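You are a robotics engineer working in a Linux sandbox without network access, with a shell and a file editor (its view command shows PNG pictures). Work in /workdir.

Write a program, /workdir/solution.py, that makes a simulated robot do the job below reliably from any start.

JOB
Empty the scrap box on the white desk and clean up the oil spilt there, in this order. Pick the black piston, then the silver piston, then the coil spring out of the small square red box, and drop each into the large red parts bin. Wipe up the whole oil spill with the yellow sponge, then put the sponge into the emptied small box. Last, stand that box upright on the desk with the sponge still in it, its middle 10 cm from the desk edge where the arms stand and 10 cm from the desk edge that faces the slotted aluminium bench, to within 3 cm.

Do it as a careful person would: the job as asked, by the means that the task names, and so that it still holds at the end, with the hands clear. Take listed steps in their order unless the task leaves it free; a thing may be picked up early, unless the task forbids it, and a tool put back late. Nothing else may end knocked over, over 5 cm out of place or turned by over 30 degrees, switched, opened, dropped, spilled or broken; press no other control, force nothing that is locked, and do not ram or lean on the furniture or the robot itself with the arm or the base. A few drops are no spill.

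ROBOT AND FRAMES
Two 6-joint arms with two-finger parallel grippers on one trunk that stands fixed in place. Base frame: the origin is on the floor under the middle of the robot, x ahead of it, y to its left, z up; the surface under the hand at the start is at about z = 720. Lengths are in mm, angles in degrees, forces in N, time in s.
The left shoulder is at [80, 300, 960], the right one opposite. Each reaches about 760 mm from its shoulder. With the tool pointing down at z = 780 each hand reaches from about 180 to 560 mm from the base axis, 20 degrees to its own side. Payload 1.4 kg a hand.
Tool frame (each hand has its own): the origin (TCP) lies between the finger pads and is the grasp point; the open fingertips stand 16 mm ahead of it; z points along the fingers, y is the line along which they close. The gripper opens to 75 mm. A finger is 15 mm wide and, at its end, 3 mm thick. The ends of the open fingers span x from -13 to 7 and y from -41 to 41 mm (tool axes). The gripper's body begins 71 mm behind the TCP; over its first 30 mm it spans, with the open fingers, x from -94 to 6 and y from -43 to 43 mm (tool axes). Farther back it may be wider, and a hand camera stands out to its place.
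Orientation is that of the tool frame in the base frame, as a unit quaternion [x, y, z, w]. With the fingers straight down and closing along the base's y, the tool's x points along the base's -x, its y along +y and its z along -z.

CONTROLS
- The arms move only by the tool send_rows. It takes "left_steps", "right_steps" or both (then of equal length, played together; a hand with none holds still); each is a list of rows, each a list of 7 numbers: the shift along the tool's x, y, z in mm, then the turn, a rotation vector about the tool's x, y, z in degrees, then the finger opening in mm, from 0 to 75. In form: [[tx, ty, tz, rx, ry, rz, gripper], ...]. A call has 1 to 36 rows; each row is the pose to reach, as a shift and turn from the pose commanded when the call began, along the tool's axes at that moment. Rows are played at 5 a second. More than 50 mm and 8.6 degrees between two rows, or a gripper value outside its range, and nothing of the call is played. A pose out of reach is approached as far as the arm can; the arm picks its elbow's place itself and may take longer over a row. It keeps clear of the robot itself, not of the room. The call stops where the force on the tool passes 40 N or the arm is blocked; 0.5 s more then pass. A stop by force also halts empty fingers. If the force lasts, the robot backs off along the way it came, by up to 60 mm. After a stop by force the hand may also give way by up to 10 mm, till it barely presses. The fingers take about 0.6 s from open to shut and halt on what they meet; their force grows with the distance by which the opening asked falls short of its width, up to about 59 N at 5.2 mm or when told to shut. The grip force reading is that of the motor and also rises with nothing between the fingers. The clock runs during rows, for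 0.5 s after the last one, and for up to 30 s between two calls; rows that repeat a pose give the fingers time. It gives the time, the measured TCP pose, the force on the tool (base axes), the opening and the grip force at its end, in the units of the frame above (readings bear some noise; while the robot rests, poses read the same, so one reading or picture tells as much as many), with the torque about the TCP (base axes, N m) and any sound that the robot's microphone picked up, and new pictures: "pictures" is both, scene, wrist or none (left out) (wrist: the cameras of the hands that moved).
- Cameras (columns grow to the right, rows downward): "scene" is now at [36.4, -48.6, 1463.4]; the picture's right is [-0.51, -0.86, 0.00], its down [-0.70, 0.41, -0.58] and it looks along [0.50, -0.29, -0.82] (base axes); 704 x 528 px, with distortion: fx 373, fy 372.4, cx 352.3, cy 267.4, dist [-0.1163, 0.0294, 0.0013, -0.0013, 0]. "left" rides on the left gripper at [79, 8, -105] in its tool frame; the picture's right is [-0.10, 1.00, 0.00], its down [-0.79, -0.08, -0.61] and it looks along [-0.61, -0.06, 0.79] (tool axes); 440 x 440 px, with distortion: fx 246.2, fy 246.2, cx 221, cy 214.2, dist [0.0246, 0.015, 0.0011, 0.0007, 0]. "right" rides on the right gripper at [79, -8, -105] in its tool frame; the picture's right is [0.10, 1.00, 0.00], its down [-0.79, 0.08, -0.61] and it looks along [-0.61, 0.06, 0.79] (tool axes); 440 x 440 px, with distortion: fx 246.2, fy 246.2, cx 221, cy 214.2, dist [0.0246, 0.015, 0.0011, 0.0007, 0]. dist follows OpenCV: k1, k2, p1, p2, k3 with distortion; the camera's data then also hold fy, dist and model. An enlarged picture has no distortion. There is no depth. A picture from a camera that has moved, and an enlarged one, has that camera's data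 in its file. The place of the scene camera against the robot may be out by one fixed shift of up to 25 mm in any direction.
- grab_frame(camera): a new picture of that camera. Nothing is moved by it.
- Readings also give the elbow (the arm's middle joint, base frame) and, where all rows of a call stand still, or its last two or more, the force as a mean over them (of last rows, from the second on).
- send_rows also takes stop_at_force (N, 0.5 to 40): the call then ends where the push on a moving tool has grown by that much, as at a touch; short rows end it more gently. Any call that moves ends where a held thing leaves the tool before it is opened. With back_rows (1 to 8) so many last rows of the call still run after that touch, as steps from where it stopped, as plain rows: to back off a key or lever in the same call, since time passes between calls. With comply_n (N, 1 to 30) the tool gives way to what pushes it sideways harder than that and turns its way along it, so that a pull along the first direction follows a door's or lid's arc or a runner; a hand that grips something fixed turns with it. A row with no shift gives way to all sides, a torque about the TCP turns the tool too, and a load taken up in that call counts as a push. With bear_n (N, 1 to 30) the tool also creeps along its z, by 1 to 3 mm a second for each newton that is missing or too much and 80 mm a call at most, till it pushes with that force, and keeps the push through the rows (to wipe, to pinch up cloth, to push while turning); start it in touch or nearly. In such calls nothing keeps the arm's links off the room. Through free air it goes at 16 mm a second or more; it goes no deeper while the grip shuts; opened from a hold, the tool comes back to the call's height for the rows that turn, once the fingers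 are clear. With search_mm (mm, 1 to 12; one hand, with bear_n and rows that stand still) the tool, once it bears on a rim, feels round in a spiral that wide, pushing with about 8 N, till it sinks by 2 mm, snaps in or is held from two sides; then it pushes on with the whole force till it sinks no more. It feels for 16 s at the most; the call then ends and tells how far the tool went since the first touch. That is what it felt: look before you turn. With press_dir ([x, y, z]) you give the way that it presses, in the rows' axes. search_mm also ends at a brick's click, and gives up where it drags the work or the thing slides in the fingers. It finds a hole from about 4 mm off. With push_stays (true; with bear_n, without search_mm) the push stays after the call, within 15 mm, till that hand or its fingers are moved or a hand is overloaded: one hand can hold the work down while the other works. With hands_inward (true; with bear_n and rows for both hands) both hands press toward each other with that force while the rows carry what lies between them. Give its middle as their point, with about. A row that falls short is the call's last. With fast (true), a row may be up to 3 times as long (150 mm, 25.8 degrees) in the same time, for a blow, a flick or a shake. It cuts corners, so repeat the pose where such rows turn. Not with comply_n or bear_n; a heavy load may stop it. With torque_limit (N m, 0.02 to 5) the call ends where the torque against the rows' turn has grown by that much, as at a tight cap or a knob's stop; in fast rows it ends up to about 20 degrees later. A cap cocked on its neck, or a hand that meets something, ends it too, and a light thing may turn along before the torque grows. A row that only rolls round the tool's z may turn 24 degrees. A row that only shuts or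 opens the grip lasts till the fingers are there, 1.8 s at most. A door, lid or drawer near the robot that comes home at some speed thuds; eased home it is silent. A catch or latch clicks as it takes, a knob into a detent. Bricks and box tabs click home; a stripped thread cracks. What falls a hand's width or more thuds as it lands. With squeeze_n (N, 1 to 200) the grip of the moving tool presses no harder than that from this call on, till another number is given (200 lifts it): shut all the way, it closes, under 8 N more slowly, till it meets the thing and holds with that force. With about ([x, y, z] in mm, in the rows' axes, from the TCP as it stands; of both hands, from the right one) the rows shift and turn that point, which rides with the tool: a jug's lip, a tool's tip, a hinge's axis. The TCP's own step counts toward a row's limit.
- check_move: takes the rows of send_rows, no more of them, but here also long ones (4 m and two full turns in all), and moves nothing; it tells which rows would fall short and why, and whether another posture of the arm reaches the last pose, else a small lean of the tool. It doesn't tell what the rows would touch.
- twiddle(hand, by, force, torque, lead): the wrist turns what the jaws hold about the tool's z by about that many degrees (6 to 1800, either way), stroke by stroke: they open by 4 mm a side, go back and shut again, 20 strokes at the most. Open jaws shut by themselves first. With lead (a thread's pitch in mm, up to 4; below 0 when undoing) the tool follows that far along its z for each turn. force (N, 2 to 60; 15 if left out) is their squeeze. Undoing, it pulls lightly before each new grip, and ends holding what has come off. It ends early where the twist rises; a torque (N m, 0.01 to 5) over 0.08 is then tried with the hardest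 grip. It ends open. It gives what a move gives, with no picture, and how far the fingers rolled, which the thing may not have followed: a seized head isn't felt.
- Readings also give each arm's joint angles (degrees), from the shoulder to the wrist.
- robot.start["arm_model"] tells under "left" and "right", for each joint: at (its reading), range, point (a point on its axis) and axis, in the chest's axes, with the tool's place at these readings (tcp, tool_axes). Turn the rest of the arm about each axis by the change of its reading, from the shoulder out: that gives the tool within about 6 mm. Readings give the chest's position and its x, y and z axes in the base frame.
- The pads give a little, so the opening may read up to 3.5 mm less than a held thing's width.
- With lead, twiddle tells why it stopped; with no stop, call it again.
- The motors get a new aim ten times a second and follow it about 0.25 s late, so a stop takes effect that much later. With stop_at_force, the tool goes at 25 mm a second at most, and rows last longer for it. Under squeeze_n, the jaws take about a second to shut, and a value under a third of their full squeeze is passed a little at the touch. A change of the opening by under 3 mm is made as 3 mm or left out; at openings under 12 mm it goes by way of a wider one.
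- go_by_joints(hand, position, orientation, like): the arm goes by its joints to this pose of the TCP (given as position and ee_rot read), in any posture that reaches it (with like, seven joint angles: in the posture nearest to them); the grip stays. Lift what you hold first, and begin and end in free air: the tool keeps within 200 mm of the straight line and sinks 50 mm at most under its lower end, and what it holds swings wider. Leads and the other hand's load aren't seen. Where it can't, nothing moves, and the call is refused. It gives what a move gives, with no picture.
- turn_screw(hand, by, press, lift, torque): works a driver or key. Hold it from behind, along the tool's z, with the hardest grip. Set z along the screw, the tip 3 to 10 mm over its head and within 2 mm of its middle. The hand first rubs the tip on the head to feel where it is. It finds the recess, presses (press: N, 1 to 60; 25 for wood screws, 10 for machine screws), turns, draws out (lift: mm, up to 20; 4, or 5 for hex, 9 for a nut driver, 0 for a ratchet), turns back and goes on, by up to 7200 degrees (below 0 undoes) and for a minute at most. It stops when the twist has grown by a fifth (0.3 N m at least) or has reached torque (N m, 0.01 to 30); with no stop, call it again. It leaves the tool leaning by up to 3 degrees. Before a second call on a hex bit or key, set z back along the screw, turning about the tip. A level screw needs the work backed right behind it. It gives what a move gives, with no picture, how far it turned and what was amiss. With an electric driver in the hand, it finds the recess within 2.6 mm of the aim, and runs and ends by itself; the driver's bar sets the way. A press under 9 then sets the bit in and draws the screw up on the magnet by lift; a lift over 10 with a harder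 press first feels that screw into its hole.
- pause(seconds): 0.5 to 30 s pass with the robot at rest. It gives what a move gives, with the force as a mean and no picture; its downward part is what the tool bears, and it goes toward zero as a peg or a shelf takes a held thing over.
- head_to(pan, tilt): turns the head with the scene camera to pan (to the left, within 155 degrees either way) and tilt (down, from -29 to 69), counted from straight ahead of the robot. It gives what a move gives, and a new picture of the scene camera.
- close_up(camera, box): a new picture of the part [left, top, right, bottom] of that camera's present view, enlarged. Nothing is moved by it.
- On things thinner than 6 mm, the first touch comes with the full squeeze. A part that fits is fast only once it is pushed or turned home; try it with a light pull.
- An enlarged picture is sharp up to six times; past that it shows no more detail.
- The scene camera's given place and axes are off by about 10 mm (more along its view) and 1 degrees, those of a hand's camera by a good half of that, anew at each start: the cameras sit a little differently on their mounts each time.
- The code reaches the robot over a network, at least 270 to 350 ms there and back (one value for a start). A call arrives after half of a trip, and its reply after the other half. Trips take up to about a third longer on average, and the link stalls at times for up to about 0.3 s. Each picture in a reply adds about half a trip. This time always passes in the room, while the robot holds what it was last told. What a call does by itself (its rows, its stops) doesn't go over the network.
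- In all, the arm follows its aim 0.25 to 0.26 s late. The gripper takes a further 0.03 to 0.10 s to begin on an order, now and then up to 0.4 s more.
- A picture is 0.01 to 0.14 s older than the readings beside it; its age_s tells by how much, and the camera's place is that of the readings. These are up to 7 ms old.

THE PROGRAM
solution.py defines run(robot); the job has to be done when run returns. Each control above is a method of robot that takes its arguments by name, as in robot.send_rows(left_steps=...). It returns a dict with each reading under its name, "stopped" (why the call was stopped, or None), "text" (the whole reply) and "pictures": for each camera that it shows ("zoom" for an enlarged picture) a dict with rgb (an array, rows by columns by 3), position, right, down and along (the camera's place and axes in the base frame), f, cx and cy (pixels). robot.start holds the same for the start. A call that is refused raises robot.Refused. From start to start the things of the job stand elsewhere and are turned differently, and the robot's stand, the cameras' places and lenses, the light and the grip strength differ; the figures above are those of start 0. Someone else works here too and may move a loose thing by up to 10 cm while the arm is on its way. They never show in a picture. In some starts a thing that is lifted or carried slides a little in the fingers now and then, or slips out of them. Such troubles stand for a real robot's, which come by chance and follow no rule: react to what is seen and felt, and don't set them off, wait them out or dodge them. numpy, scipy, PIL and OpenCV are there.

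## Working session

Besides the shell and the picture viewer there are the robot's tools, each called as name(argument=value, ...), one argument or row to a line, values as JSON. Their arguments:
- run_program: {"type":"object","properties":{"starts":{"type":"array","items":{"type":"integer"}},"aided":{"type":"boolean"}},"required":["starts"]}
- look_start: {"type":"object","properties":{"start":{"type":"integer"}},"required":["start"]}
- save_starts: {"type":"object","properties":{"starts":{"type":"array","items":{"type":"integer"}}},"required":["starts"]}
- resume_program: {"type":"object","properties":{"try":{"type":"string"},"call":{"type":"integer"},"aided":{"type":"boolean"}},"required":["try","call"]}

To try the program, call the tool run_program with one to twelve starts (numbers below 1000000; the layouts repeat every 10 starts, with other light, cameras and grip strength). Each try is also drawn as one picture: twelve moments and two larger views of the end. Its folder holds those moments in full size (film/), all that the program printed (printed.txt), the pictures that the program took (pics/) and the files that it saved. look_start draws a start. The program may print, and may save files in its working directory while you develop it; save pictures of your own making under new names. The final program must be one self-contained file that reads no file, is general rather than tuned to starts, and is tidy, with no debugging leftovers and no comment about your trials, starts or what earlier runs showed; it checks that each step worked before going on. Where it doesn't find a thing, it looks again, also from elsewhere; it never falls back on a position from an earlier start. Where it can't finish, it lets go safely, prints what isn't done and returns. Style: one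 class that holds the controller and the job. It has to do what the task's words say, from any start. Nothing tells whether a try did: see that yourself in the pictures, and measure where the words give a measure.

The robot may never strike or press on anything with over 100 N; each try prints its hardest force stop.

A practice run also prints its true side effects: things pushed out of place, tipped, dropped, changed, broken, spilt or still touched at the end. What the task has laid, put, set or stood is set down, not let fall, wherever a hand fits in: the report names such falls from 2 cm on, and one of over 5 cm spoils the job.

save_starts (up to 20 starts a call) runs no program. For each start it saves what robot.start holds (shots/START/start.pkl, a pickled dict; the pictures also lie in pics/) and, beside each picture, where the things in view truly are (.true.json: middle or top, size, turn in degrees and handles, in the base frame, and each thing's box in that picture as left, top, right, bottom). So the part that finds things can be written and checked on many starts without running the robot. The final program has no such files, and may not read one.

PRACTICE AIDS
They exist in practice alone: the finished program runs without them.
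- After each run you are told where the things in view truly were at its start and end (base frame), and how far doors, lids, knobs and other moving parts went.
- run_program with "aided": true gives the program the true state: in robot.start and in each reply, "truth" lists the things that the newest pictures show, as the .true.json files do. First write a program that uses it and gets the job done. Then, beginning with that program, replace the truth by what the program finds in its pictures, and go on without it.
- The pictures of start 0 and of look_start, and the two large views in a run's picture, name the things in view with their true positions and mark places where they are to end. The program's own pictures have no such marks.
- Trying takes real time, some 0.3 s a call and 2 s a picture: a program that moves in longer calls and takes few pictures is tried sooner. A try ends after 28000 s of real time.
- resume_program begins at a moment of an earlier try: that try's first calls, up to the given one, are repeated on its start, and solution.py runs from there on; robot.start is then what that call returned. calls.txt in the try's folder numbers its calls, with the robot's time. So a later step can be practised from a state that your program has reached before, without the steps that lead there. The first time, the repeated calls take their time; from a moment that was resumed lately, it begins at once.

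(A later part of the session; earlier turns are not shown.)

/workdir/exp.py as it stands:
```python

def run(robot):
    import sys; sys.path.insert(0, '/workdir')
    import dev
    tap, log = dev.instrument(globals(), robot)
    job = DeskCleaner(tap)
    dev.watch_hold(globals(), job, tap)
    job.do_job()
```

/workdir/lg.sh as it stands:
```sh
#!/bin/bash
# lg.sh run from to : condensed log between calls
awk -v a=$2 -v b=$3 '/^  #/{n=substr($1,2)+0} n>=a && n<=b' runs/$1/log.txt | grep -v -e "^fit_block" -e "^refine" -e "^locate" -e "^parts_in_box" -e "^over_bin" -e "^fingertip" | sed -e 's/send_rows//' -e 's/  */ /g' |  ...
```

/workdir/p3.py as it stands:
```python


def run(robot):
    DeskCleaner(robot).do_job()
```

```bash
cd /workdir && wc -l p1.py p2.py p3.py exp.py && bash lg.sh 022_start114 85 143
```

```text
  456 p1.py
  899 p2.py
    4 p3.py
    8 exp.py
 1367 total
 #85 close_up scene [138, 117, 598, 462]
sponge_in_box(<view>) -> False
survey() -> <view>
 #86 close_up scene [262, 267, 404, 373]
look_for_oil() -> None
box_near_oil() -> False
 #87 [2] t=220.2 p=[301.2, -419.1, 955.8] F=[0.3, 1.2, -2.1] w=52.5/0.1 
 #88 [16] t=224.3 p=[316.3, -167.5, 794.6] F=[-1.5, -1.7, 0.3] w=52.5/0.1 
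 move to [ 316.8 -166.9 799.2 2.9 16. 0. ] err [-0.5 -0.6 -0.6 -0.2 -0. -0.3] True
 #89 close_up right [141, 31, 332, 222]
sight_sponge() -> [ 319.2 -168.1 721.2 183.4]
 #90 [9] t=227.7 p=[316.2, -168.7, 762.9] F=[-0.1, 0.1, 2.1] w=52.5/0.0 
 move to [ 314.7 -168.3 767.4 3.4 16. 0. ] err [ 1.5 -0.4 -0.5 0.1 -0. -0.2] True
 #91 close_up right [123, 38, 352, 267]
sight_sponge() -> [ 319.5 -168.5 720.6 183.1]
home_in([ 316.8 -166.9 744.2 2.9 16. 0. ], [ 321.3 -166.7 720. 182.9], fn, ([ 0. 0. 55. 0. 0. 0.], [ 0. 0. 22. 0. 0. 0.])) -> [ 315. -168.7 744.7 3.1 
 #92 [9] t=231.2 p=[314.1, -168.7, 740.9] F=[-0.8, 0.0, 2.2] w=52.5/0.1 
 TRUTH reject box [ 344. -242. 740. -171. 0.] -171.0
 move to [ 315. -168.7 744.7 3.1 16. 0. ] err [-0.9 0. 0.1 0.3 -0. -0. ] True
 #93 [2] t=232.8 p=[314.5, -167.9, 740.3] F=[-0.2, 0.0, 2.8] w=18.6/7.3 
take_hold(sponge, [ 319.5 -168.5 720.6 183.1], <(24, 3)>) -> True
 #94 [8] t=235.2 p=[315.9, -167.1, 758.3] F=[-0.3, 0.2, -2.7] w=18.4/6.6 
 TRUTH sponge [ 321. -170. 746. 0. 0.] 
 INHAND sponge [-1.5 -3.8 13. ]
 move to [ 314.5 -167.9 762.3 3.2 16.3 0.1] err [1.4 0.8 0. 0. 0. 0.1] True
 #95 close_up right [146, 101, 326, 281]
sponge_in_hand() -> <(440, 440)>
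pick_sponge() -> True
plan_strokes() -> ((<(2, 6)>, <(2, 6)>, <(2, 6)>, <(2, 6)>), <(3, 3)>)
 #96 [19] t=241.9 p=[322.5, -110.7, 759.4] F=[-1.8, -1.9, 0.6] w=18.4/7.0 
 TRUTH sponge [ 328. -118. 747. 0. 0.] 
 INHAND sponge [-6. 1.2 14.2]
 move to [ 321.3 -111.4 762.3 -61.6 16. -0. ] err [ 1.2 0.7 1.1 -0.1 -0.1 0.2] True
 #97 [17] t=246.2 p=[404.6, -66.5, 739.9] F=[-5.9, -3.4, 5.8] w=18.6/7.8 
 TRUTH sponge [407. -72. 731. 0. 0.] 
 INHAND sponge [-3.7 -0.4 10.1]
 move to [412.8 -61.9 737.3 -61.6 16. -0. ] err [-8.2 -4.6 6.6 0.6 0.4 -1.9] True
 #98 [16] t=250.3 p=[323.2, -110.6, 757.8] F=[1.7, 0.8, -2.6] w=18.4/7.1 
 TRUTH sponge [ 328. -117. 744. 0. 0.] 
 INHAND sponge [-4.5 1. 15.3]
 move to [ 321.3 -111.4 762.3 -61.6 16. -0. ] err [ 1.9 0.8 -0.5 -0.5 0.1 0.6] True
 #99 [8] t=252.7 p=[329.2, -133.6, 756.2] F=[1.7, 2.4, -0.5] w=18.4/6.7 
 TRUTH sponge [ 333. -139. 743. 0. 0.] 
 INHAND sponge [-3.3 0.6 14.4]
 move to [ 329.1 -135. 762.3 -61.6 16. -0. ] err [ 0.1 1.4 -2.1 0.3 0.2 0. ] True
 #100 [17] t=257.0 p=[416.6, -87.3, 739.7] F=[-4.7, -2.7, 6.2] w=18.6/7.1 
 TRUTH sponge [418. -93. 731. 0. 0.] 
 INHAND sponge [-3.5 -1.4 9.8]
 move to [424.1 -83.6 737.3 -61.6 16. -0. ] err [-7.5 -3.7 6.4 0.7 -0.2 -1.6] True
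 #101 [17] t=261.2 p=[331.5, -134.4, 757.2] F=[0.7, 0.3, -2.9] w=18.4/6.7 
 TRUTH sponge [ 336. -141. 744. 0. 0.] 
 INHAND sponge [-4.7 0.7 14.7]
 move to [ 329.1 -135. 762.3 -61.6 16. -0. ] err [ 2.4 0.6 -1.1 -0.5 -0.2 0.3] True
 #102 [8] t=263.7 p=[364.6, -142.5, 757.0] F=[-3.3, -0.3, 0.4] w=18.4/6.7 
 TRUTH sponge [ 368. -147. 745. 0. 0.] 
 INHAND sponge [-2.6 0.7 13. ]
 move to [ 365.3 -143.3 762.3 -61.6 16. -0. ] err [-0.7 0.8 -1.3 -0.1 0.1 0.5] True
 #103 [15] t=267.6 p=[426.1, -108.9, 739.3] F=[-5.5, -2.6, 5.4] w=18.6/7.8 
 TRUTH sponge [ 429. -116. 731. 0. 0.] 
 INHAND sponge [-5.5 -0.6 9.9]
 move to [ 435.7 -105.2 737.3 -61.6 16. -0. ] err [-9.6 -3.7 6. 0.5 -0.1 -2.3] True
 #104 [14] t=271.3 p=[366.1, -142.1, 754.9] F=[0.7, 1.3, -2.1] w=18.4/6.4 
 TRUTH sponge [ 369. -147. 742. 0. 0.] 
 INHAND sponge [-2.6 0.2 13.9]
 move to [ 365.3 -143.3 762.3 -61.6 16. -0. ] err [ 0.8 1.2 -3.4 -0.5 -0.1 -0.1] True
 #105 [10] t=274.2 p=[447.0, -125.9, 756.2] F=[-4.8, -1.2, 0.7] w=18.4/6.8 
 TRUTH sponge [ 449. -129. 743. 0. 0.] 
 INHAND sponge [-0.6 0.2 13.7]
 move to [ 447.4 -126.8 762.3 -61.6 16. -0. ] err [-0.4 0.9 -2.1 -0. -0.1 -0.1] True
 #106 [15] t=278.0 p=[397.5, -156.2, 739.8] F=[3.7, 2.4, -0.1] w=18.6/7.5 
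 TRUTH sponge [ 402. -159. 731. 0. 0.] 
 INHAND sponge [-2.3 2. 9.8]
 move to [ 380.5 -163. 737.3 -61.6 16. -0. ] err [17. 6.8 6.5 0. 0.4 3.4] True
 #107 [13] t=281.5 p=[444.4, -130.3, 751.6] F=[0.5, -0.2, -2.4] w=18.4/6.8 
 TRUTH sponge [ 447. -136. 738. 0. 0.] 
 INHAND sponge [-2.9 -0.3 14.7]
 move to [ 447.4 -126.8 762.3 -61.6 16. -0. ] err [-3. -3.5 -6.7 -0.1 0.2 -0.8] True
 #108 [7] t=283.7 p=[443.5, -131.1, 755.7] F=[1.6, -0.8, -1.8] w=18.4/7.3 
 TRUTH sponge [ 446. -137. 742. 0. 0.] 
 INHAND sponge [-3. -0.5 14.8]
 move to [ 444.4 -130.3 762.3 -61.7 16.2 -0.9] err [-0.9 -0.8 -2.6 -0. -0. -0.2] True
wipe() -> None
free_spots() -> <(14, 2)>
plan_set_down(<(14, 2)>, [ 380. -480.]) -> [ 360.7 -457.9 744.3 -58.2 16. -0. ]
 #109 [24] t=289.9 p=[358.5, -457.1, 765.8] F=[-1.8, 0.3, 1.0] w=18.4/6.8 
 TRUTH sponge [ 361. -457. 753. 0. 0.] 
 INHAND sponge [ 1.7 2.1 12.8]
 move to [ 360.7 -457.9 769.3 -58.2 16. -0. ] err [-2.2 0.8 0.5 0.1 -0.1 -0.2] True
 #110 close_up scene [138, 117, 598, 462]
survey() -> <view>
 #111 close_up scene [262, 267, 404, 373]
look_for_oil() -> None
box_near_oil() -> False
plan_strokes() -> ((<(2, 6)>), <(3, 3)>)
 #112 [29] t=298.7 p=[409.4, -66.8, 758.9] F=[-3.0, -1.9, 1.0] w=18.4/6.7 
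 TRUTH sponge [413. -66. 745. 0. 0.] 
 INHAND sponge [ 1.9 -3.2 13.9]
 move to [408.6 -64.1 762.3 60.3 16. -0. ] err [ 0.8 -2.7 0.6 0.1 -0. -0.1] True
 #113 [11] t=301.7 p=[429.8, -70.7, 740.4] F=[-5.1, -1.3, 3.8] w=18.6/7.8 
 TRUTH sponge [430. -67. 731. 0. 0.] 
 INHAND sponge [-0.2 1.1 10. ]
 move to [432.9 -77.9 736.8 60.3 16. -0. ] err [-3.1 7.2 7.6 0.5 0.6 1.1] True
 #114 [11] t=304.8 p=[408.8, -68.1, 755.0] F=[-0.2, -0.3, -2.5] w=18.4/6.3 
 TRUTH sponge [412. -68. 741. 0. 0.] 
 INHAND sponge [ 2.4 -3.1 13.8]
 move to [408.6 -64.1 762.3 60.3 16. -0. ] err [ 0.2 -4. -3.3 -0.4 -0.9 -0.2] True
wipe() -> None
free_spots() -> [[ 343.4 -622.6]
 [ 343.4 -602.6]
 [ 343.4 -582.6]]
plan_set_down([[ 343.4 -622.6]
 [ 343.4 -602.6]
 [ 343.4 -582.6]], [ 380. -480.]) -> [ 339.6 -586.3 744.3 45.1 16. -0. ]
 #115 [31] t=312.2 p=[340.4, -585.0, 764.2] F=[-3.1, 4.3, 1.5] w=18.4/6.8 
 TRUTH sponge [ 345. -577. 749. 0. 0.] 
 INHAND sponge [-4. 1.7 17.2]
 move to [ 339.6 -586.3 769.3 45.1 16. -0. ] err [ 0.8 1.3 -1.1 0.4 -0.1 0.1] True
 #116 close_up scene [138, 117, 598, 462]
survey() -> <view>
 #117 close_up scene [262, 267, 404, 373]
look_for_oil() -> None
box_near_oil() -> False
plan_strokes() -> ((), <(4, 3)>)
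wipe() -> None
free_spots() -> <(11, 2)>
plan_set_down(<(11, 2)>, [ 380. -480.]) -> [ 359.7 -466.4 744.3 46.8 16. -0. ]
 #118 [12] t=317.4 p=[359.0, -467.9, 764.2] F=[2.2, -2.2, -1.8] w=18.4/6.8 
 TRUTH sponge [ 360. -463. 751. 0. 0.] 
 INHAND sponge [-0.1 2.1 14. ]
 move to [ 359.7 -466.4 769.3 46.8 16. -0. ] err [-0.7 -1.5 -1.1 -0.2 0. 0.2] True
 #119 close_up scene [138, 117, 598, 462]
survey() -> <view>
 #120 close_up scene [262, 267, 404, 373]
look_for_oil() -> None
box_near_oil() -> False
plan_strokes() -> ((), <(4, 3)>)
wipe() -> None
free_spots() -> [[ 343.4 -622.6]
 [ 343.4 -602.6]
 [ 343.4 -582.6]]
plan_set_down([[ 343.4 -622.6]
 [ 343.4 -602.6]
 [ 343.4 -582.6]], [ 380. -480.]) -> [ 339.6 -586.3 744.3 45.1 16. -0. ]
 #121 [12] t=322.6 p=[339.2, -586.1, 764.5] F=[-2.2, 4.2, 1.0] w=18.4/6.4 
 TRUTH sponge [ 344. -578. 749. 0. 0.] 
 INHAND sponge [-4.1 1.8 17.6]
 move to [ 339.6 -586.3 769.3 45.1 16. -0. ] err [-0.4 0.2 -0.8 0.1 0.1 -0.4] True
 #122 close_up scene [138, 117, 598, 462]
survey() -> <view>
 #123 close_up scene [262, 267, 404, 373]
look_for_oil() -> None
box_near_oil() -> False
plan_strokes() -> ((), <(4, 3)>)
wipe() -> None
free_spots() -> <(11, 2)>
plan_set_down(<(11, 2)>, [ 380. -480.]) -> [ 359.7 -466.4 744.3 46.8 16. -0. ]
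 #124 [12] t=327.8 p=[358.8, -466.6, 763.7] F=[3.0, -2.7, -2.0] w=18.4/6.8 
 TRUTH sponge [ 360. -461. 750. 0. 0.] 
 INHAND sponge [-0.5 2.3 14.7]
 move to [ 359.7 -466.4 769.3 46.8 16. -0. ] err [-0.9 -0.2 -1.6 -0.4 0.1 0.4] True
 #125 close_up scene [138, 117, 598, 462]
survey() -> <view>
 #126 close_up scene [262, 267, 404, 373]
look_for_oil() -> None
box_near_oil() -> False
plan_strokes() -> ((), <(4, 3)>)
wipe() -> None
free_spots() -> [[ 343.4 -622.6]
 [ 343.4 -602.6]
 [ 343.4 -582.6]]
plan_set_down([[ 343.4 -622.6]
 [ 343.4 -602.6]
 [ 343.4 -582.6]], [ 380. -480.]) -> [ 339.6 -586.3 744.3 45.1 16. -0. ]
 #127 [12] t=333.0 p=[342.6, -585.4, 766.6] F=[-2.5, 4.3, -0.1] w=18.4/6.7 
 TRUTH sponge [ 347. -577. 752. 0. 0.] 
 INHAND sponge [-4.3 2.2 16.7]
 move to [ 339.6 -586.3 769.3 45.1 16. -0. ] err [ 3. 0.9 1.3 0.3 -0.1 -0.2] True
 #128 close_up scene [138, 117, 598, 462]
survey() -> <view>
 #129 close_up scene [262, 267, 404, 373]
look_for_oil() -> None
box_near_oil() -> False
plan_strokes() -> ((), <(4, 3)>)
wipe() -> None
free_spots() -> <(11, 2)>
plan_set_down(<(11, 2)>, [ 380. -480.]) -> [ 359.7 -466.4 744.3 46.8 16. -0. ]
 #130 [12] t=338.4 p=[358.9, -465.9, 763.9] F=[1.6, -1.0, -1.7] w=18.4/6.4 
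 TRUTH sponge [ 361. -461. 751. 0. 0.] 
 INHAND sponge [-0.9 1.3 13.9]
 move to [ 359.7 -466.4 769.3 46.8 16. -0. ] err [-0.8 0.5 -1.4 -0.1 0. 0.2] True
 #131 close_up scene [138, 117, 598, 462]
survey() -> <view>
 #132 close_up scene [262, 267, 404, 373]
look_for_oil() -> None
box_near_oil() -> False
plan_strokes() -> ((), <(4, 3)>)
wipe() -> None
free_spots() -> [[ 343.4 -622.6]
 [ 343.4 -602.6]
 [ 343.4 -582.6]]
plan_set_down([[ 343.4 -622.6]
 [ 343.4 -602.6]
 [ 343.4 -582.6]], [ 380. -480.]) -> [ 339.6 -586.3 744.3 45.1 16. -0. ]
 #133 [12] t=343.6 p=[342.6, -586.4, 765.6] F=[-2.1, 4.6, 0.5] w=18.4/6.9 
 TRUTH sponge [ 347. -578. 750. 0. 0.] 
 INHAND sponge [-4. 2.1 17.7]
 move to [ 339.6 -586.3 769.3 45.1 16. -0. ] err [ 3. -0.1 0.3 0.6 -0. -0.2] True
 #134 close_up scene [138, 117, 598, 462]
survey() -> <view>
 #135 close_up scene [262, 267, 404, 373]
look_for_oil() -> None
box_near_oil() -> False
plan_strokes() -> ((), <(4, 3)>)
wipe() -> None
free_spots() -> <(11, 2)>
plan_set_down(<(11, 2)>, [ 380. -480.]) -> [ 359.7 -466.4 744.3 46.8 16. -0. ]
 #136 [12] t=348.7 p=[359.3, -467.2, 766.1] F=[2.5, -3.2, -1.9] w=18.4/6.4 
 TRUTH sponge [ 361. -462. 753. 0. 0.] 
 INHAND sponge [-0.8 1.8 14.1]
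 move to [ 359.7 -466.4 769.3 46.8 16. -0. ] err [-0.4 -0.8 0.8 -0.1 0.1 0.1] True
 #137 close_up scene [138, 117, 598, 462]
survey() -> <view>
 #138 close_up scene [262, 267, 404, 373]
look_for_oil() -> None
box_near_oil() -> False
plan_strokes() -> ((), <(4, 3)>)
wipe() -> None
free_spots() -> [[ 343.4 -622.6]
 [ 343.4 -602.6]
 [ 343.4 -582.6]]
plan_set_down([[ 343.4 -622.6]
 [ 343.4 -602.6]
 [ 343.4 -582.6]], [ 359.3 -467.2]) -> [ 339.6 -586.3 744.3 45.1 16. -0. ]
 #139 [12] t=353.9 p=[341.1, -585.8, 759.4] F=[-2.8, 3.8, 0.6] w=18.4/6.8 
 TRUTH sponge [ 345. -577. 744. 0. 0.] 
 INHAND sponge [-4. 2.9 17.5]
 move to [ 339.6 -586.3 762.3 45.1 16. -0. ] err [ 1.5 0.5 1.1 0.2 -0.1 -0.5] True
 #140 [10] t=356.8 p=[340.4, -586.9, 743.1] F=[-2.3, 3.1, 4.4] w=18.6/7.3 
 TRUTH sponge [ 345. -578. 731. 0. 0.] 
 INHAND sponge [-5.5 2.6 14.5]
 move to [ 339.6 -586.3 740.3 45.1 16. -0. ] err [ 0.8 -0.6 6.8 0.2 -0.1 -0.5] True
 #141 [2] t=358.7 p=[340.8, -586.5, 744.1] F=[1.3, 0.1, 0.4] w=51.5/0.0 
 #142 [10] t=361.5 p=[340.5, -585.9, 790.6] F=[1.0, 0.1, -2.2] w=51.5/0.1 
 move to [ 340.8 -586.5 798.1 45.4 15.9 -0.5] err [-0.3 0.6 -3.5 0. -0. 0.3] True
set_down([[ 343.4 -622.6]
 [ 343.4 -602.6]
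 [ 343.4 -582.6]]) -> None
 #143 [20] t=366.4 p=[300.1, -421.0, 955.1] F=[-0.6, -0.5, -1.7] w=51.5/0.1 
 move to [ 300. -420. 960. -25. 15. 0.] err [ 0.1 -1. -0.9 -0.2 0.2 0.2] True
withdraw() -> None
do_job() -> None
```

```bash
cd /workdir && cat p1.py
```

```text
"""Empty the scrap box into the parts bin, wipe up the oil, pack the sponge into the box and stand it at the desk's corner.

The right arm does the work. The head camera tells where things are on the desk; the hand camera, calibrated on the
fingertips, guides the last centimetres. A hand pose is [x, y, z, yaw, pitch, lean] (all angles 0: fingers down,
closing along y); a thing's place is [x, y, z of its foot, yaw]. Lengths are in mm, angles in degrees.
"""
from functools import partial
from itertools import product
from types import SimpleNamespace

import cv2
import numpy as np
from scipy import ndimage
from scipy.optimize import least_squares
from scipy.spatial.transform import Rotation

DESK, CLUTTER = 720.0, 22.0                                 # the desk's level, and the height of flat things on it
BOX, BIN, SPONGE = (75, 75, 40), (148, 232, 124), (65, 42, 22)
BOX_FLOOR, BOX_WALL = 4.0, 2.8
# The parts as cylinders along their axis: (from, to, radius).
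PARTS = {"black piston": ((0, 5, 10), (5, 22, 4)), "silver piston": ((0, 5, 8), (5, 22, 4)), "coil spring": ((0, 16, 7.5),)}
WORK_AREA = ((180, 980), (-560, 170))                       # the right arm's side of the room, in x and y
HEAD = (-20, 57)                                            # pan and tilt that show this area
PARK = np.array([300, -420, 960, -25, 15, 0.0])             # out of the head camera's way
TIP = np.array([6.0, 1.15, 15.5])                           # the corner of a shut finger that the hand camera sees
PAD = np.array([-1.5, 0, 11.0])                             # where the fingers pinch a small thing
JOINT_LAG = np.array([0.16, 0.55, 0.32, 0.25, 0.22, 0.3])   # friction: how far each joint trails its command
UP = np.array([0, 0, 1.0, 0, 0, 0])


# ---------------------------------------------------------------- geometry

def turn(rotvec):
    return Rotation.from_rotvec(rotvec, degrees=True).as_matrix()


def rotvec_of(matrix):
    return Rotation.from_matrix(matrix).as_rotvec(degrees=True)


def wrap(angle, period=360):
    return (angle + period / 2) % period - period / 2


def length(v):
    return np.linalg.norm(v, axis=-1)


def unit(v):
    return v / (length(v)[..., None] + 1e-9)


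def axes_of(pose):
    angles = np.stack([pose[..., 3], pose[..., 5], 180 - pose[..., 4]], -1)
    return Rotation.from_euler("ZXY", angles, degrees=True).as_matrix()


def pose_of(position, axes):
    yaw, lean, nod = Rotation.from_matrix(axes).as_euler("ZXY", degrees=True)
    return np.r_[position, yaw, wrap(180 - nod), lean]


def poses_at(points, angles, in_tool):
    """The hand poses with these angles that bring a point of the tool to the given points."""
    poses = np.c_[np.zeros((len(angles), 3)), angles]
    poses[:, :3] = points - (axes_of(poses) @ np.asarray(in_tool, float)[..., None])[..., 0]
    return poses


def placed(points, place):
    return np.asarray(points) @ turn([0, 0, place[3]]).T + place[:3]


def local(points, place):
    return (np.asarray(points) - place[:3]) @ turn([0, 0, place[3]])


def in_work_area(points):
    low, high = np.array(WORK_AREA).T
    return ((points[..., :2] > low) & (points[..., :2] < high)).all(-1)


def corners(size, grow=0.0, radius=4.0):
    """Corner points of an upright block with rounded edges."""
    a = np.radians([0, 45, 90])
    quarter = np.array(size[:2]) / 2 + grow - radius + radius * np.c_[np.cos(a), np.sin(a)]
    return np.array([[x * i, y * j, z] for (x, y), i, j, z in product(quarter, (1, -1), (1, -1), (0, size[2]))])


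def walls(size, step, heights, inset=0.0):
    """Points on the four walls of an upright block."""
    a, b = np.array(size[:2]) / 2 - inset
    ring = [(x, s * b) for x in np.linspace(-a, a, int(2 * a / step) + 2) for s in (1, -1)]
    ring += [(s * a, y) for y in np.linspace(-b, b, int(2 * b / step) + 2) for s in (1, -1)]
    return np.array([(x, y, z) for x, y in ring for z in heights])


def part_rings(name, lying, count=2):
    """For each cylinder of a part, rings of points along it. A lying part points along x."""
    cylinders = PARTS[name]
    a = np.radians(np.arange(0, 360, 20))
    rings = np.array([[np.c_[r * np.cos(a), r * np.sin(a), np.full(len(a), z)] for z in np.linspace(z0, z1, count)]
                      for z0, z1, r in cylinders])
    if lying:
        (_, _, thick), (z0, z1, thin) = cylinders[0], cylinders[-1]
        rings = (rings - [0, 0, z1 / 2]) @ turn([0, 90 + np.degrees(np.arctan2(thick - thin, z1 - z0)), 0]).T
        rings[..., 2] -= rings[..., 2].min()
    return rings


def finger_back(h):
    """The tool x of a finger's slanted edge, h behind its tip."""
    return np.interp(h, [0, 30, 40, 50, 57], [-4, -38, -52, -78, -98])


def finger_thickness(h):
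    return np.interp(h, [0, 23, 62], [2.3, 7.5, 29])


def in_tool_axes(points, poses):
    return (points - poses[:, None, :3]) @ axes_of(poses)


def finger_gap(points, poses, opening, shutting=False):
    """For each pose, how far the fingers stay from the points, if need be while they shut."""
    x, y, z = np.moveaxis(in_tool_axes(points, poses), -1, 0)
    h, out = 16 - z, abs(y) - np.reshape(opening, (-1, 1)) / 2
    beyond = [x - 6.5, (finger_back(h) - x) * 0.6, -98 - x, (out - finger_thickness(h)) * 0.95, -h, h - 87]
    return np.max(beyond if shutting else [*beyond, -out], 0).min(1)


def body_gap(points, poses, load=None):
    """For each pose, how far the gripper's body, wrist, camera and load stay from the points and the desk."""
    blocks = [((-98, -45, -101), (7, 45, -71)), ((-85, -40, -260), (-5, 40, -101)),
              ((-10, -18, -135), (70, 2, -105)), ((62, -30, -145), (112, 14, -92))]
    ends = np.array([c for low, high in blocks for c in product(*zip(low, high))])
    gaps = [(axes_of(poses)[:, 2] @ ends.T).min(1) + poses[:, 2] - DESK - CLUTTER]
    seen = in_tool_axes(points, poses)
    for low, high in blocks + ([] if load is None else [load]):
        gaps.append(np.maximum(low - seen, seen - high).max(-1).min(1))
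    return np.min(gaps, 0)


# ---------------------------------------------------------------- pictures

def view_of(picture):
    axes = Rotation.from_matrix(np.array([picture[k] for k in ("right", "down", "along")]).T).as_matrix()
    return SimpleNamespace(rgb=cv2.GaussianBlur(picture["rgb"].astype(np.float32), (0, 0), 0.8), axes=axes, f=picture["f"],
                           eye=np.array(picture["position"], float), centre=np.array([picture["cx"], picture["cy"]]))


def project(view, points):
    seen = (np.asarray(points) - view.eye) @ view.axes
    return view.centre + view.f * seen[..., :2] / np.maximum(seen[..., 2:], 10.0)


def rays(view, pixels):
    xy = (np.asarray(pixels, float) - view.centre) / view.f
    return np.concatenate([xy, np.ones_like(xy[..., :1])], -1) @ view.axes.T


def on_plane(view, pixels, z):
    way = rays(view, pixels)
    return view.eye + way * (z - view.eye[2]) / np.minimum(way[..., 2:], -1e-3)


def ground(view, z):
    """Where each pixel's ray meets the level z."""
    return on_plane(view, np.moveaxis(np.indices(view.rgb.shape[:2])[::-1], 0, -1), z)


def shows_work_area(view):
    return in_work_area(ground(view, DESK + BIN[2] / 2))


def points_of(view, mask, z, step=4.0):
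    """What a mask covers on the level z, as points of a grid."""
    points = on_plane(view, np.argwhere(mask)[:, ::-1], z)
    return np.unique(np.round((points - [0, 0, z]) / step), axis=0) * step + [0, 0, z]


def pixels_per_mm(view, point):
    return view.f / max((point[:3] - view.eye) @ view.axes[:, 2], 50.0)


def sample(image, pixels):
    """The picture's values at a grid of pixels; NaN outside it."""
    pixels = np.clip(pixels, -9, 9999).astype(np.float32)
    return cv2.remap(image.astype(np.float32), pixels, None, cv2.INTER_LINEAR, borderValue=(np.nan,) * 3)


def level_grid(middle, half, step):
    """A level square of points; x grows with the row, y with the column."""
    ticks = np.arange(-round(half / step), round(half / step) + 1) * step
    return np.stack(np.meshgrid(ticks, ticks, [0.0], indexing="ij"), -1)[:, :, 0] + middle[:3]


def silhouette(view, points):
    mask = np.zeros(view.rgb.shape[:2], np.uint8)
    cv2.fillConvexPoly(mask, cv2.convexHull(project(view, points).round().astype(np.int32)), 1)
    return mask > 0


def white_balance(rgb):
    """The gains that make the bright, plain surfaces of a picture grey."""
    rgb = rgb[rgb.max(-1) <= max(np.median(rgb), 248)]      # overexposed pixels don't show the cast
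    light = rgb.min(-1)
    low, high = np.percentile(light, [75, 95])
    grey = rgb[(light >= low) & (light <= high)].mean(0)
    return grey.mean() / grey


def redness(rgb):
    rest = rgb[..., 1:].max(-1)
    return (rgb[..., 0] - rest) / (rgb[..., 0] + rest + 10)


def yellowness(rgb):
    both = rgb[..., :2].min(-1)
    return (both - rgb[..., 2]) / (both + rgb[..., 2] + 10)


def is_red(rgb):
    return ndimage.binary_opening(redness(rgb) > 0.17)


def is_yellow(rgb):
    return ndimage.binary_opening((yellowness(rgb) > 0.3) & (rgb[..., 0] > 0.85 * rgb[..., 1]), iterations=2)


def is_coloured(rgb):
    return (redness(rgb) > 0.12) | (yellowness(rgb) > 0.2) | (redness(rgb[..., [1, 0, 2]]) > 0.07)


def grown(mask, pixels):
    return ndimage.maximum_filter(mask, 2 * int(pixels) + 1)


def largest(mask):
    labels, count = ndimage.label(mask)
    return labels == 1 + np.argmax(np.bincount(labels.ravel())[1:]) if count else mask


def outline_points(mask, shade):
    """Sub-pixel points of a mask's outline, where it borders on the bright desk."""
    points, light = [np.zeros((0, 2))], np.percentile(shade, 80)
    steps = np.arange(-4, 4.1, 0.5)
    for contour in cv2.findContours(mask.astype(np.uint8), cv2.RETR_EXTERNAL, cv2.CHAIN_APPROX_NONE)[0]:
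        if len(contour) < 40:
            continue
        line = ndimage.gaussian_filter1d(contour[:, 0].astype(float), 2, axis=0, mode="wrap")
        out = unit(np.roll(line, -3, 0) - np.roll(line, 3, 0))[::2, ::-1] * [-1, 1]
        across = sample(shade, line[::2, None] + steps[:, None] * out[:, None])
        inner, outer = across[:, :3].mean(1), across[:, -3:].mean(1)
        clear = np.isfinite(across).all(1) & (outer > inner + 10) & (outer > 0.45 * light)
        inside = ((outer[clear, None] - across[clear]) / (outer - inner)[clear, None]).clip(0, 1)
        points.append(line[::2][clear] + out[clear] * (inside.sum(1) * 0.5 - 4.25)[:, None])
    return np.concatenate(points)


def outside_by(shape, pixels):
    """How far each pixel lies outside the convex hull of the shape's pixels."""
    hull = shape[cv2.convexHull(shape.astype(np.float32), returnPoints=False)[:, 0]]
    out = unit(np.roll(hull, -1, 0) - hull)[:, ::-1] * [1, -1]
    return (pixels @ out.T - (hull * out).sum(1)).max(1)


def fit_block(view, mask, size, guess=None, rise=0.0):
    """The place of a block on the desk whose outline fits the mask, or None. rise: how unsure the desk's height is."""
    edge = outline_points(mask, view.rgb[..., 2])
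    if len(edge) < 25:
        return None
    shape = corners(size)
    middle = on_plane(view, np.argwhere(mask).mean(0)[::-1], DESK + size[2] / 2)
    slack = max(pixels_per_mm(view, middle) * max(size) / 85, 0.9)
    edge = edge[(outside_by(edge, edge) > -3 * slack) | (np.arange(len(edge)) % 4 == 0)]   # notches count for less
    starts = [[*middle[:2], 0, yaw] for yaw in range(0, 90 if size[0] == size[1] else 180, 30)]

    def place_of(fit):
        return fit * [1, 1, rise, 1] + [0, 0, DESK, 0]

    def misfit(fit):
        return np.r_[outside_by(project(view, placed(shape, place_of(fit))), edge) / slack, np.full(25, fit[2] / 5)]

    fits = [least_squares(misfit, start, loss="soft_l1", max_nfev=25).x for start in starts]
    fits += [] if guess is None else [guess * [1, 1, 0, 1]]
    best = min((least_squares(misfit, fit, loss="cauchy", max_nfev=25) for fit in fits), key=lambda fit: fit.cost)
    filled = mask[silhouette(view, placed(shape, place_of(best.x)))]
    if (abs(best.fun[:len(edge)]) < 2.5).mean() < 0.45 or filled.sum() < 0.25 * filled.size + 1:
        return None
    return place_of(best.x)


def box_edges(eye):
    """Points on the small box's clearly seen edges, each with the edge's way and the way in which the red fades."""
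    rows, bead = [], BOX_WALL / 2
    for out in np.array([[1.0, 0, 0], [0, 1, 0], [-1, 0, 0], [0, -1, 0]]):
        along = np.cross([0, 0, 1], out)
        rim = out * (BOX[0] / 2 - bead) + [0, 0, BOX[2] - bead]
        side = unit(np.cross(along, eye - rim))
        wall_seen = eye @ out - BOX[0] / 2 > 0.15 * length(eye)
        lines = [(rim - bead * side, -out), (out * BOX[0] / 2 + [0, 0, 0.3] if wall_seen else rim + bead * side, out)]
        rows += [(point + s * along, along, fade) for point, fade in lines for s in np.linspace(-30, 30, 16)]
    return np.array(rows).transpose(1, 0, 2)


def refine_box(view, place):
    """Snap the box's edges to the picture: its foot's middle, its axes, and the share of the edges that was found."""
    red = view.rgb[..., 0] - view.rgb[..., 1]
    scale, upright = pixels_per_mm(view, place), turn([0, 0, place[3]])
    fit = np.r_[place[:3], 0, 0, 0]

    def pixels(points, fit):
        return project(view, points @ (turn(fit[3:]) @ upright).T + fit[:3])

    def miss(fit):
        return ((pixels(points, fit) - found) * normal).sum(1) / scale

    def cost(fit):
        off = miss(fit)
        return np.r_[weight * np.sign(off) * np.sqrt(np.log1p((off / 0.4) ** 2)), fit[3:5] / 1.5, (fit[2] - DESK) / 10]

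    for reach in (3.0, 2.0, 1.2, 1.2):
        points, along, fade = box_edges((view.eye - fit[:3]) @ turn(fit[3:]) @ upright)
        at = pixels(points, fit)
        normal = unit(pixels(points + along, fit) - at)[:, ::-1] * [1, -1]
        normal *= np.sign(((pixels(points + fade, fit) - at) * normal).sum(1))[:, None]
        steps = np.arange(-reach * scale - 2, reach * scale + 2, 0.25)
        line = at[:, None] + steps[:, None] * normal[:, None]
        fall = np.nan_to_num(sample(red, line - normal[:, None]) - sample(red, line + normal[:, None]))
        peak, height = fall.argmax(1), fall.max(1)
        weight = (height / (0.4 * np.percentile(height, 85) + 1)).clip(0, 1) * (peak > 0) * (peak < len(steps) - 1)
        found = at + steps[peak, None] * normal
        fit = least_squares(cost, fit).x
    return fit[:3], turn(fit[3:]) @ upright, ((abs(miss(fit)) < 0.6) & (weight > 0.3)).mean()


def find_desk_edge(view, inside, heading):
    """The first long, straight step down in brightness from a point on the desk: (outward normal, offset) or None."""
    grey = np.maximum(redness(view.rgb), yellowness(view.rgb)) < 0.04
    shade = np.where(grey, np.log(view.rgb.mean(-1) + 5), np.nan)
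    out, along, angles = np.arange(0, 600.0), np.arange(-90, 90.0, 3), heading + np.arange(-15, 15.1, 0.5)
    steps = []
    for angle in angles:
        grid = placed(np.stack(np.meshgrid(out, along, [0.0], indexing="ij"), -1)[:, :, 0], [*inside[:2], DESK, angle])
        strip = sample(shade, project(view, grid))
        steps.append(np.percentile(np.nan_to_num(strip[:-4] - strip[4:]), 25, axis=1))
    steps = np.array(steps)
    strong = np.flatnonzero(steps.max(0) > 0.04)
    if not len(strong):
        return None
    near = steps[:, strong[0]:strong[0] + 12]
    i, j = np.unravel_index(near.argmax(), near.shape)
    normal = turn([0, 0, angles[i]])[:2, 0]
    return normal, normal @ inside[:2] + out[strong[0] + j] + 2


def without_details(image, size):
    """The picture without its bright details that are under this many pixels wide."""
    shape = cv2.MORPH_ELLIPSE if size < 25 else cv2.MORPH_RECT
    return cv2.morphologyEx(image.astype(np.float32), cv2.MORPH_OPEN, cv2.getStructuringElement(shape, (int(size) | 1,) * 2))


def darkness(view, size):
    """How much darker each pixel is than its surroundings of this many pixels."""
    shade = -np.log(view.rgb.mean(-1) + 5)
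    return shade - without_details(shade, size)


def oil_stains(view, desk):
    """Which of the desk's pixels are tinted and darkened by oil, and which are hidden by other things."""
    tint, light = yellowness(view.rgb), view.rgb.mean(-1)
    scale = pixels_per_mm(view, on_plane(view, view.centre, DESK))
    things = is_coloured(view.rgb) | (light < 0.45 * np.percentile(light[desk], 75))
    hidden = grown(things, 1 + 5 * scale)
    stained = (tint > np.median(tint[desk & ~things]) + 0.025) & (darkness(view, 130 * scale) > 0.07)
    return ndimage.binary_opening(stained & desk & ~hidden), hidden


def likeness(view, name, visible, scale, in_box):
    """How much each pixel looks like the part, and not like the inside of the red box or the desk."""
    red, green = view.rgb[..., 0], view.rgb[..., 1]
    if name == "coil spring":
        wires = [-without_details(-shade, 3 * scale) - without_details(shade, 3 * scale) for shade in np.log([red + 30, green + 30])]
        return (5 * (np.max(wires, 0) - 2 * np.median(wires))).clip(0, 1)
    if not in_box:
        return (darkness(view, 36 * scale) - 0.5).clip(0, 1)
    level = np.percentile(red[visible], 75)
    if name == "black piston":
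        return (2 - (red - green) / (0.11 * level)).clip(0, 1) * (red < 0.55 * level)
    green = np.where(visible, green, 255)
    return (2 * (without_details(green, 1.8 * scale) - without_details(green, 24 * scale)) / level - 0.2).clip(0, 1)


def edge_field(image, faint):
    """At each pixel a vector at twice the angle of the edge there; it is short where the edge is faint."""
    dx, dy = np.nan_to_num(np.gradient(np.atleast_3d(image), axis=(0, 1)))
    doubled = ((dx + 1j * dy) ** 2).mean(-1)
    return (np.dstack([doubled.real, doubled.imag]) / (abs(doubled) + faint ** 2)[..., None]).astype(np.float32)


def part_template(view, name, lying, place, half, step):
    """How a part looks from the camera, drawn on the level on which it stands."""
    side = 2 * round(half / step) + 1
    canvas = np.zeros((side, side), np.float32)

    def drawn(points):
        flat = on_plane(view, project(view, placed(points.reshape(-1, 3), place)), place[2]) - place[:3]
        return ((flat[:, 1::-1] / step + side // 2) * 16).round().astype(np.int32)

    if name == "coil spring":
        rings = part_rings(name, lying, 16)[0]
        cv2.polylines(canvas, [drawn(ring) for ring in rings * 0.93 + rings.mean((0, 1)) * 0.07], True, 1.0, 2, shift=4)
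    else:
        mirrors = name == "silver piston" and not lying     # its upright sides take the colour of the ground
        for rings in part_rings(name, lying):
            cv2.fillConvexPoly(canvas, cv2.convexHull(drawn(rings)), 0.35 if mirrors else 1.0, shift=4)
            cv2.fillConvexPoly(canvas, cv2.convexHull(drawn(rings[-1])), 1.0, shift=4)
    return cv2.GaussianBlur(canvas, (0, 0), 0.5 / step)


def match_part(view, name, visible, middle, reach, in_box):
    """The part's best match within reach of the middle. Bare metal on the desk is matched by its edges."""
    step, half, by_edges = 0.5, 36, name == "silver piston" and not in_box
    grid = level_grid(middle, reach + half, step)
    at = project(view, grid)
    seen = (sample(visible, at) > 0.99).astype(np.float32)
    shades = np.where(visible[..., None], np.log(view.rgb + 30), np.nan)
    if by_edges:
        image = edge_field(sample(shades, at), 0.02)
    else:
        image = np.nan_to_num(sample(likeness(view, name, visible, pixels_per_mm(view, middle), in_box), at)) * seen
    image = np.atleast_3d(cv2.GaussianBlur(image, (0, 0), 0.8))
    margin = round(half / step)
    grid = grid[margin:-margin, margin:-margin]

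    def match(lying, place):
        template = part_template(view, name, lying, place, half, step)
        window = ndimage.binary_fill_holes(ndimage.binary_dilation(template > 0.1, iterations=6)).astype(np.float32)
        template = edge_field(template, 0.2) if by_edges else template[..., None]
        weight = length(template) ** 2
        both, own, power = (cv2.matchTemplate(a, b, cv2.TM_CCORR)
                            for a, b in ((image, template), (seen, weight), (length(image) ** 2, window)))
        own = np.maximum(own, 0.6 * weight.sum())
        score = both / np.sqrt(own * (power + 0.05 * weight.sum())) * (2 if by_edges else 1)
        i, j = np.unravel_index(score.argmax(), score.shape)
        return SimpleNamespace(name=name, lying=lying, place=np.r_[grid[i, j], place[3]], score=score[i, j], strength=(both / own)[i, j])

    upright = match(False, match(False, np.r_[middle[:3], 0]).place)
    if name == "coil spring":                               # lying, its coils show as parallel lines
        lines = edge_field(sample(shades, project(view, level_grid(upright.place + [0, 0, 8, 0], 10, 0.25))), 1.0)
        x, y = lines.sum((0, 1)) / (length(lines).sum() + 1e-9)
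        return match(True, np.r_[upright.place[:3], np.degrees(np.arctan2(y, x)) / 2]) if np.hypot(x, y) > 0.43 else upright
    lying = max((match(True, np.r_[middle[:3], yaw]) for yaw in range(0, 360, 20)), key=lambda part: part.score)
    lying = max((match(True, lying.place + [0, 0, 0, d]) for d in (-10, -5, 0, 5, 10)), key=lambda part: part.score)
    return lying if lying.score > upright.score + 0.03 else upright
```

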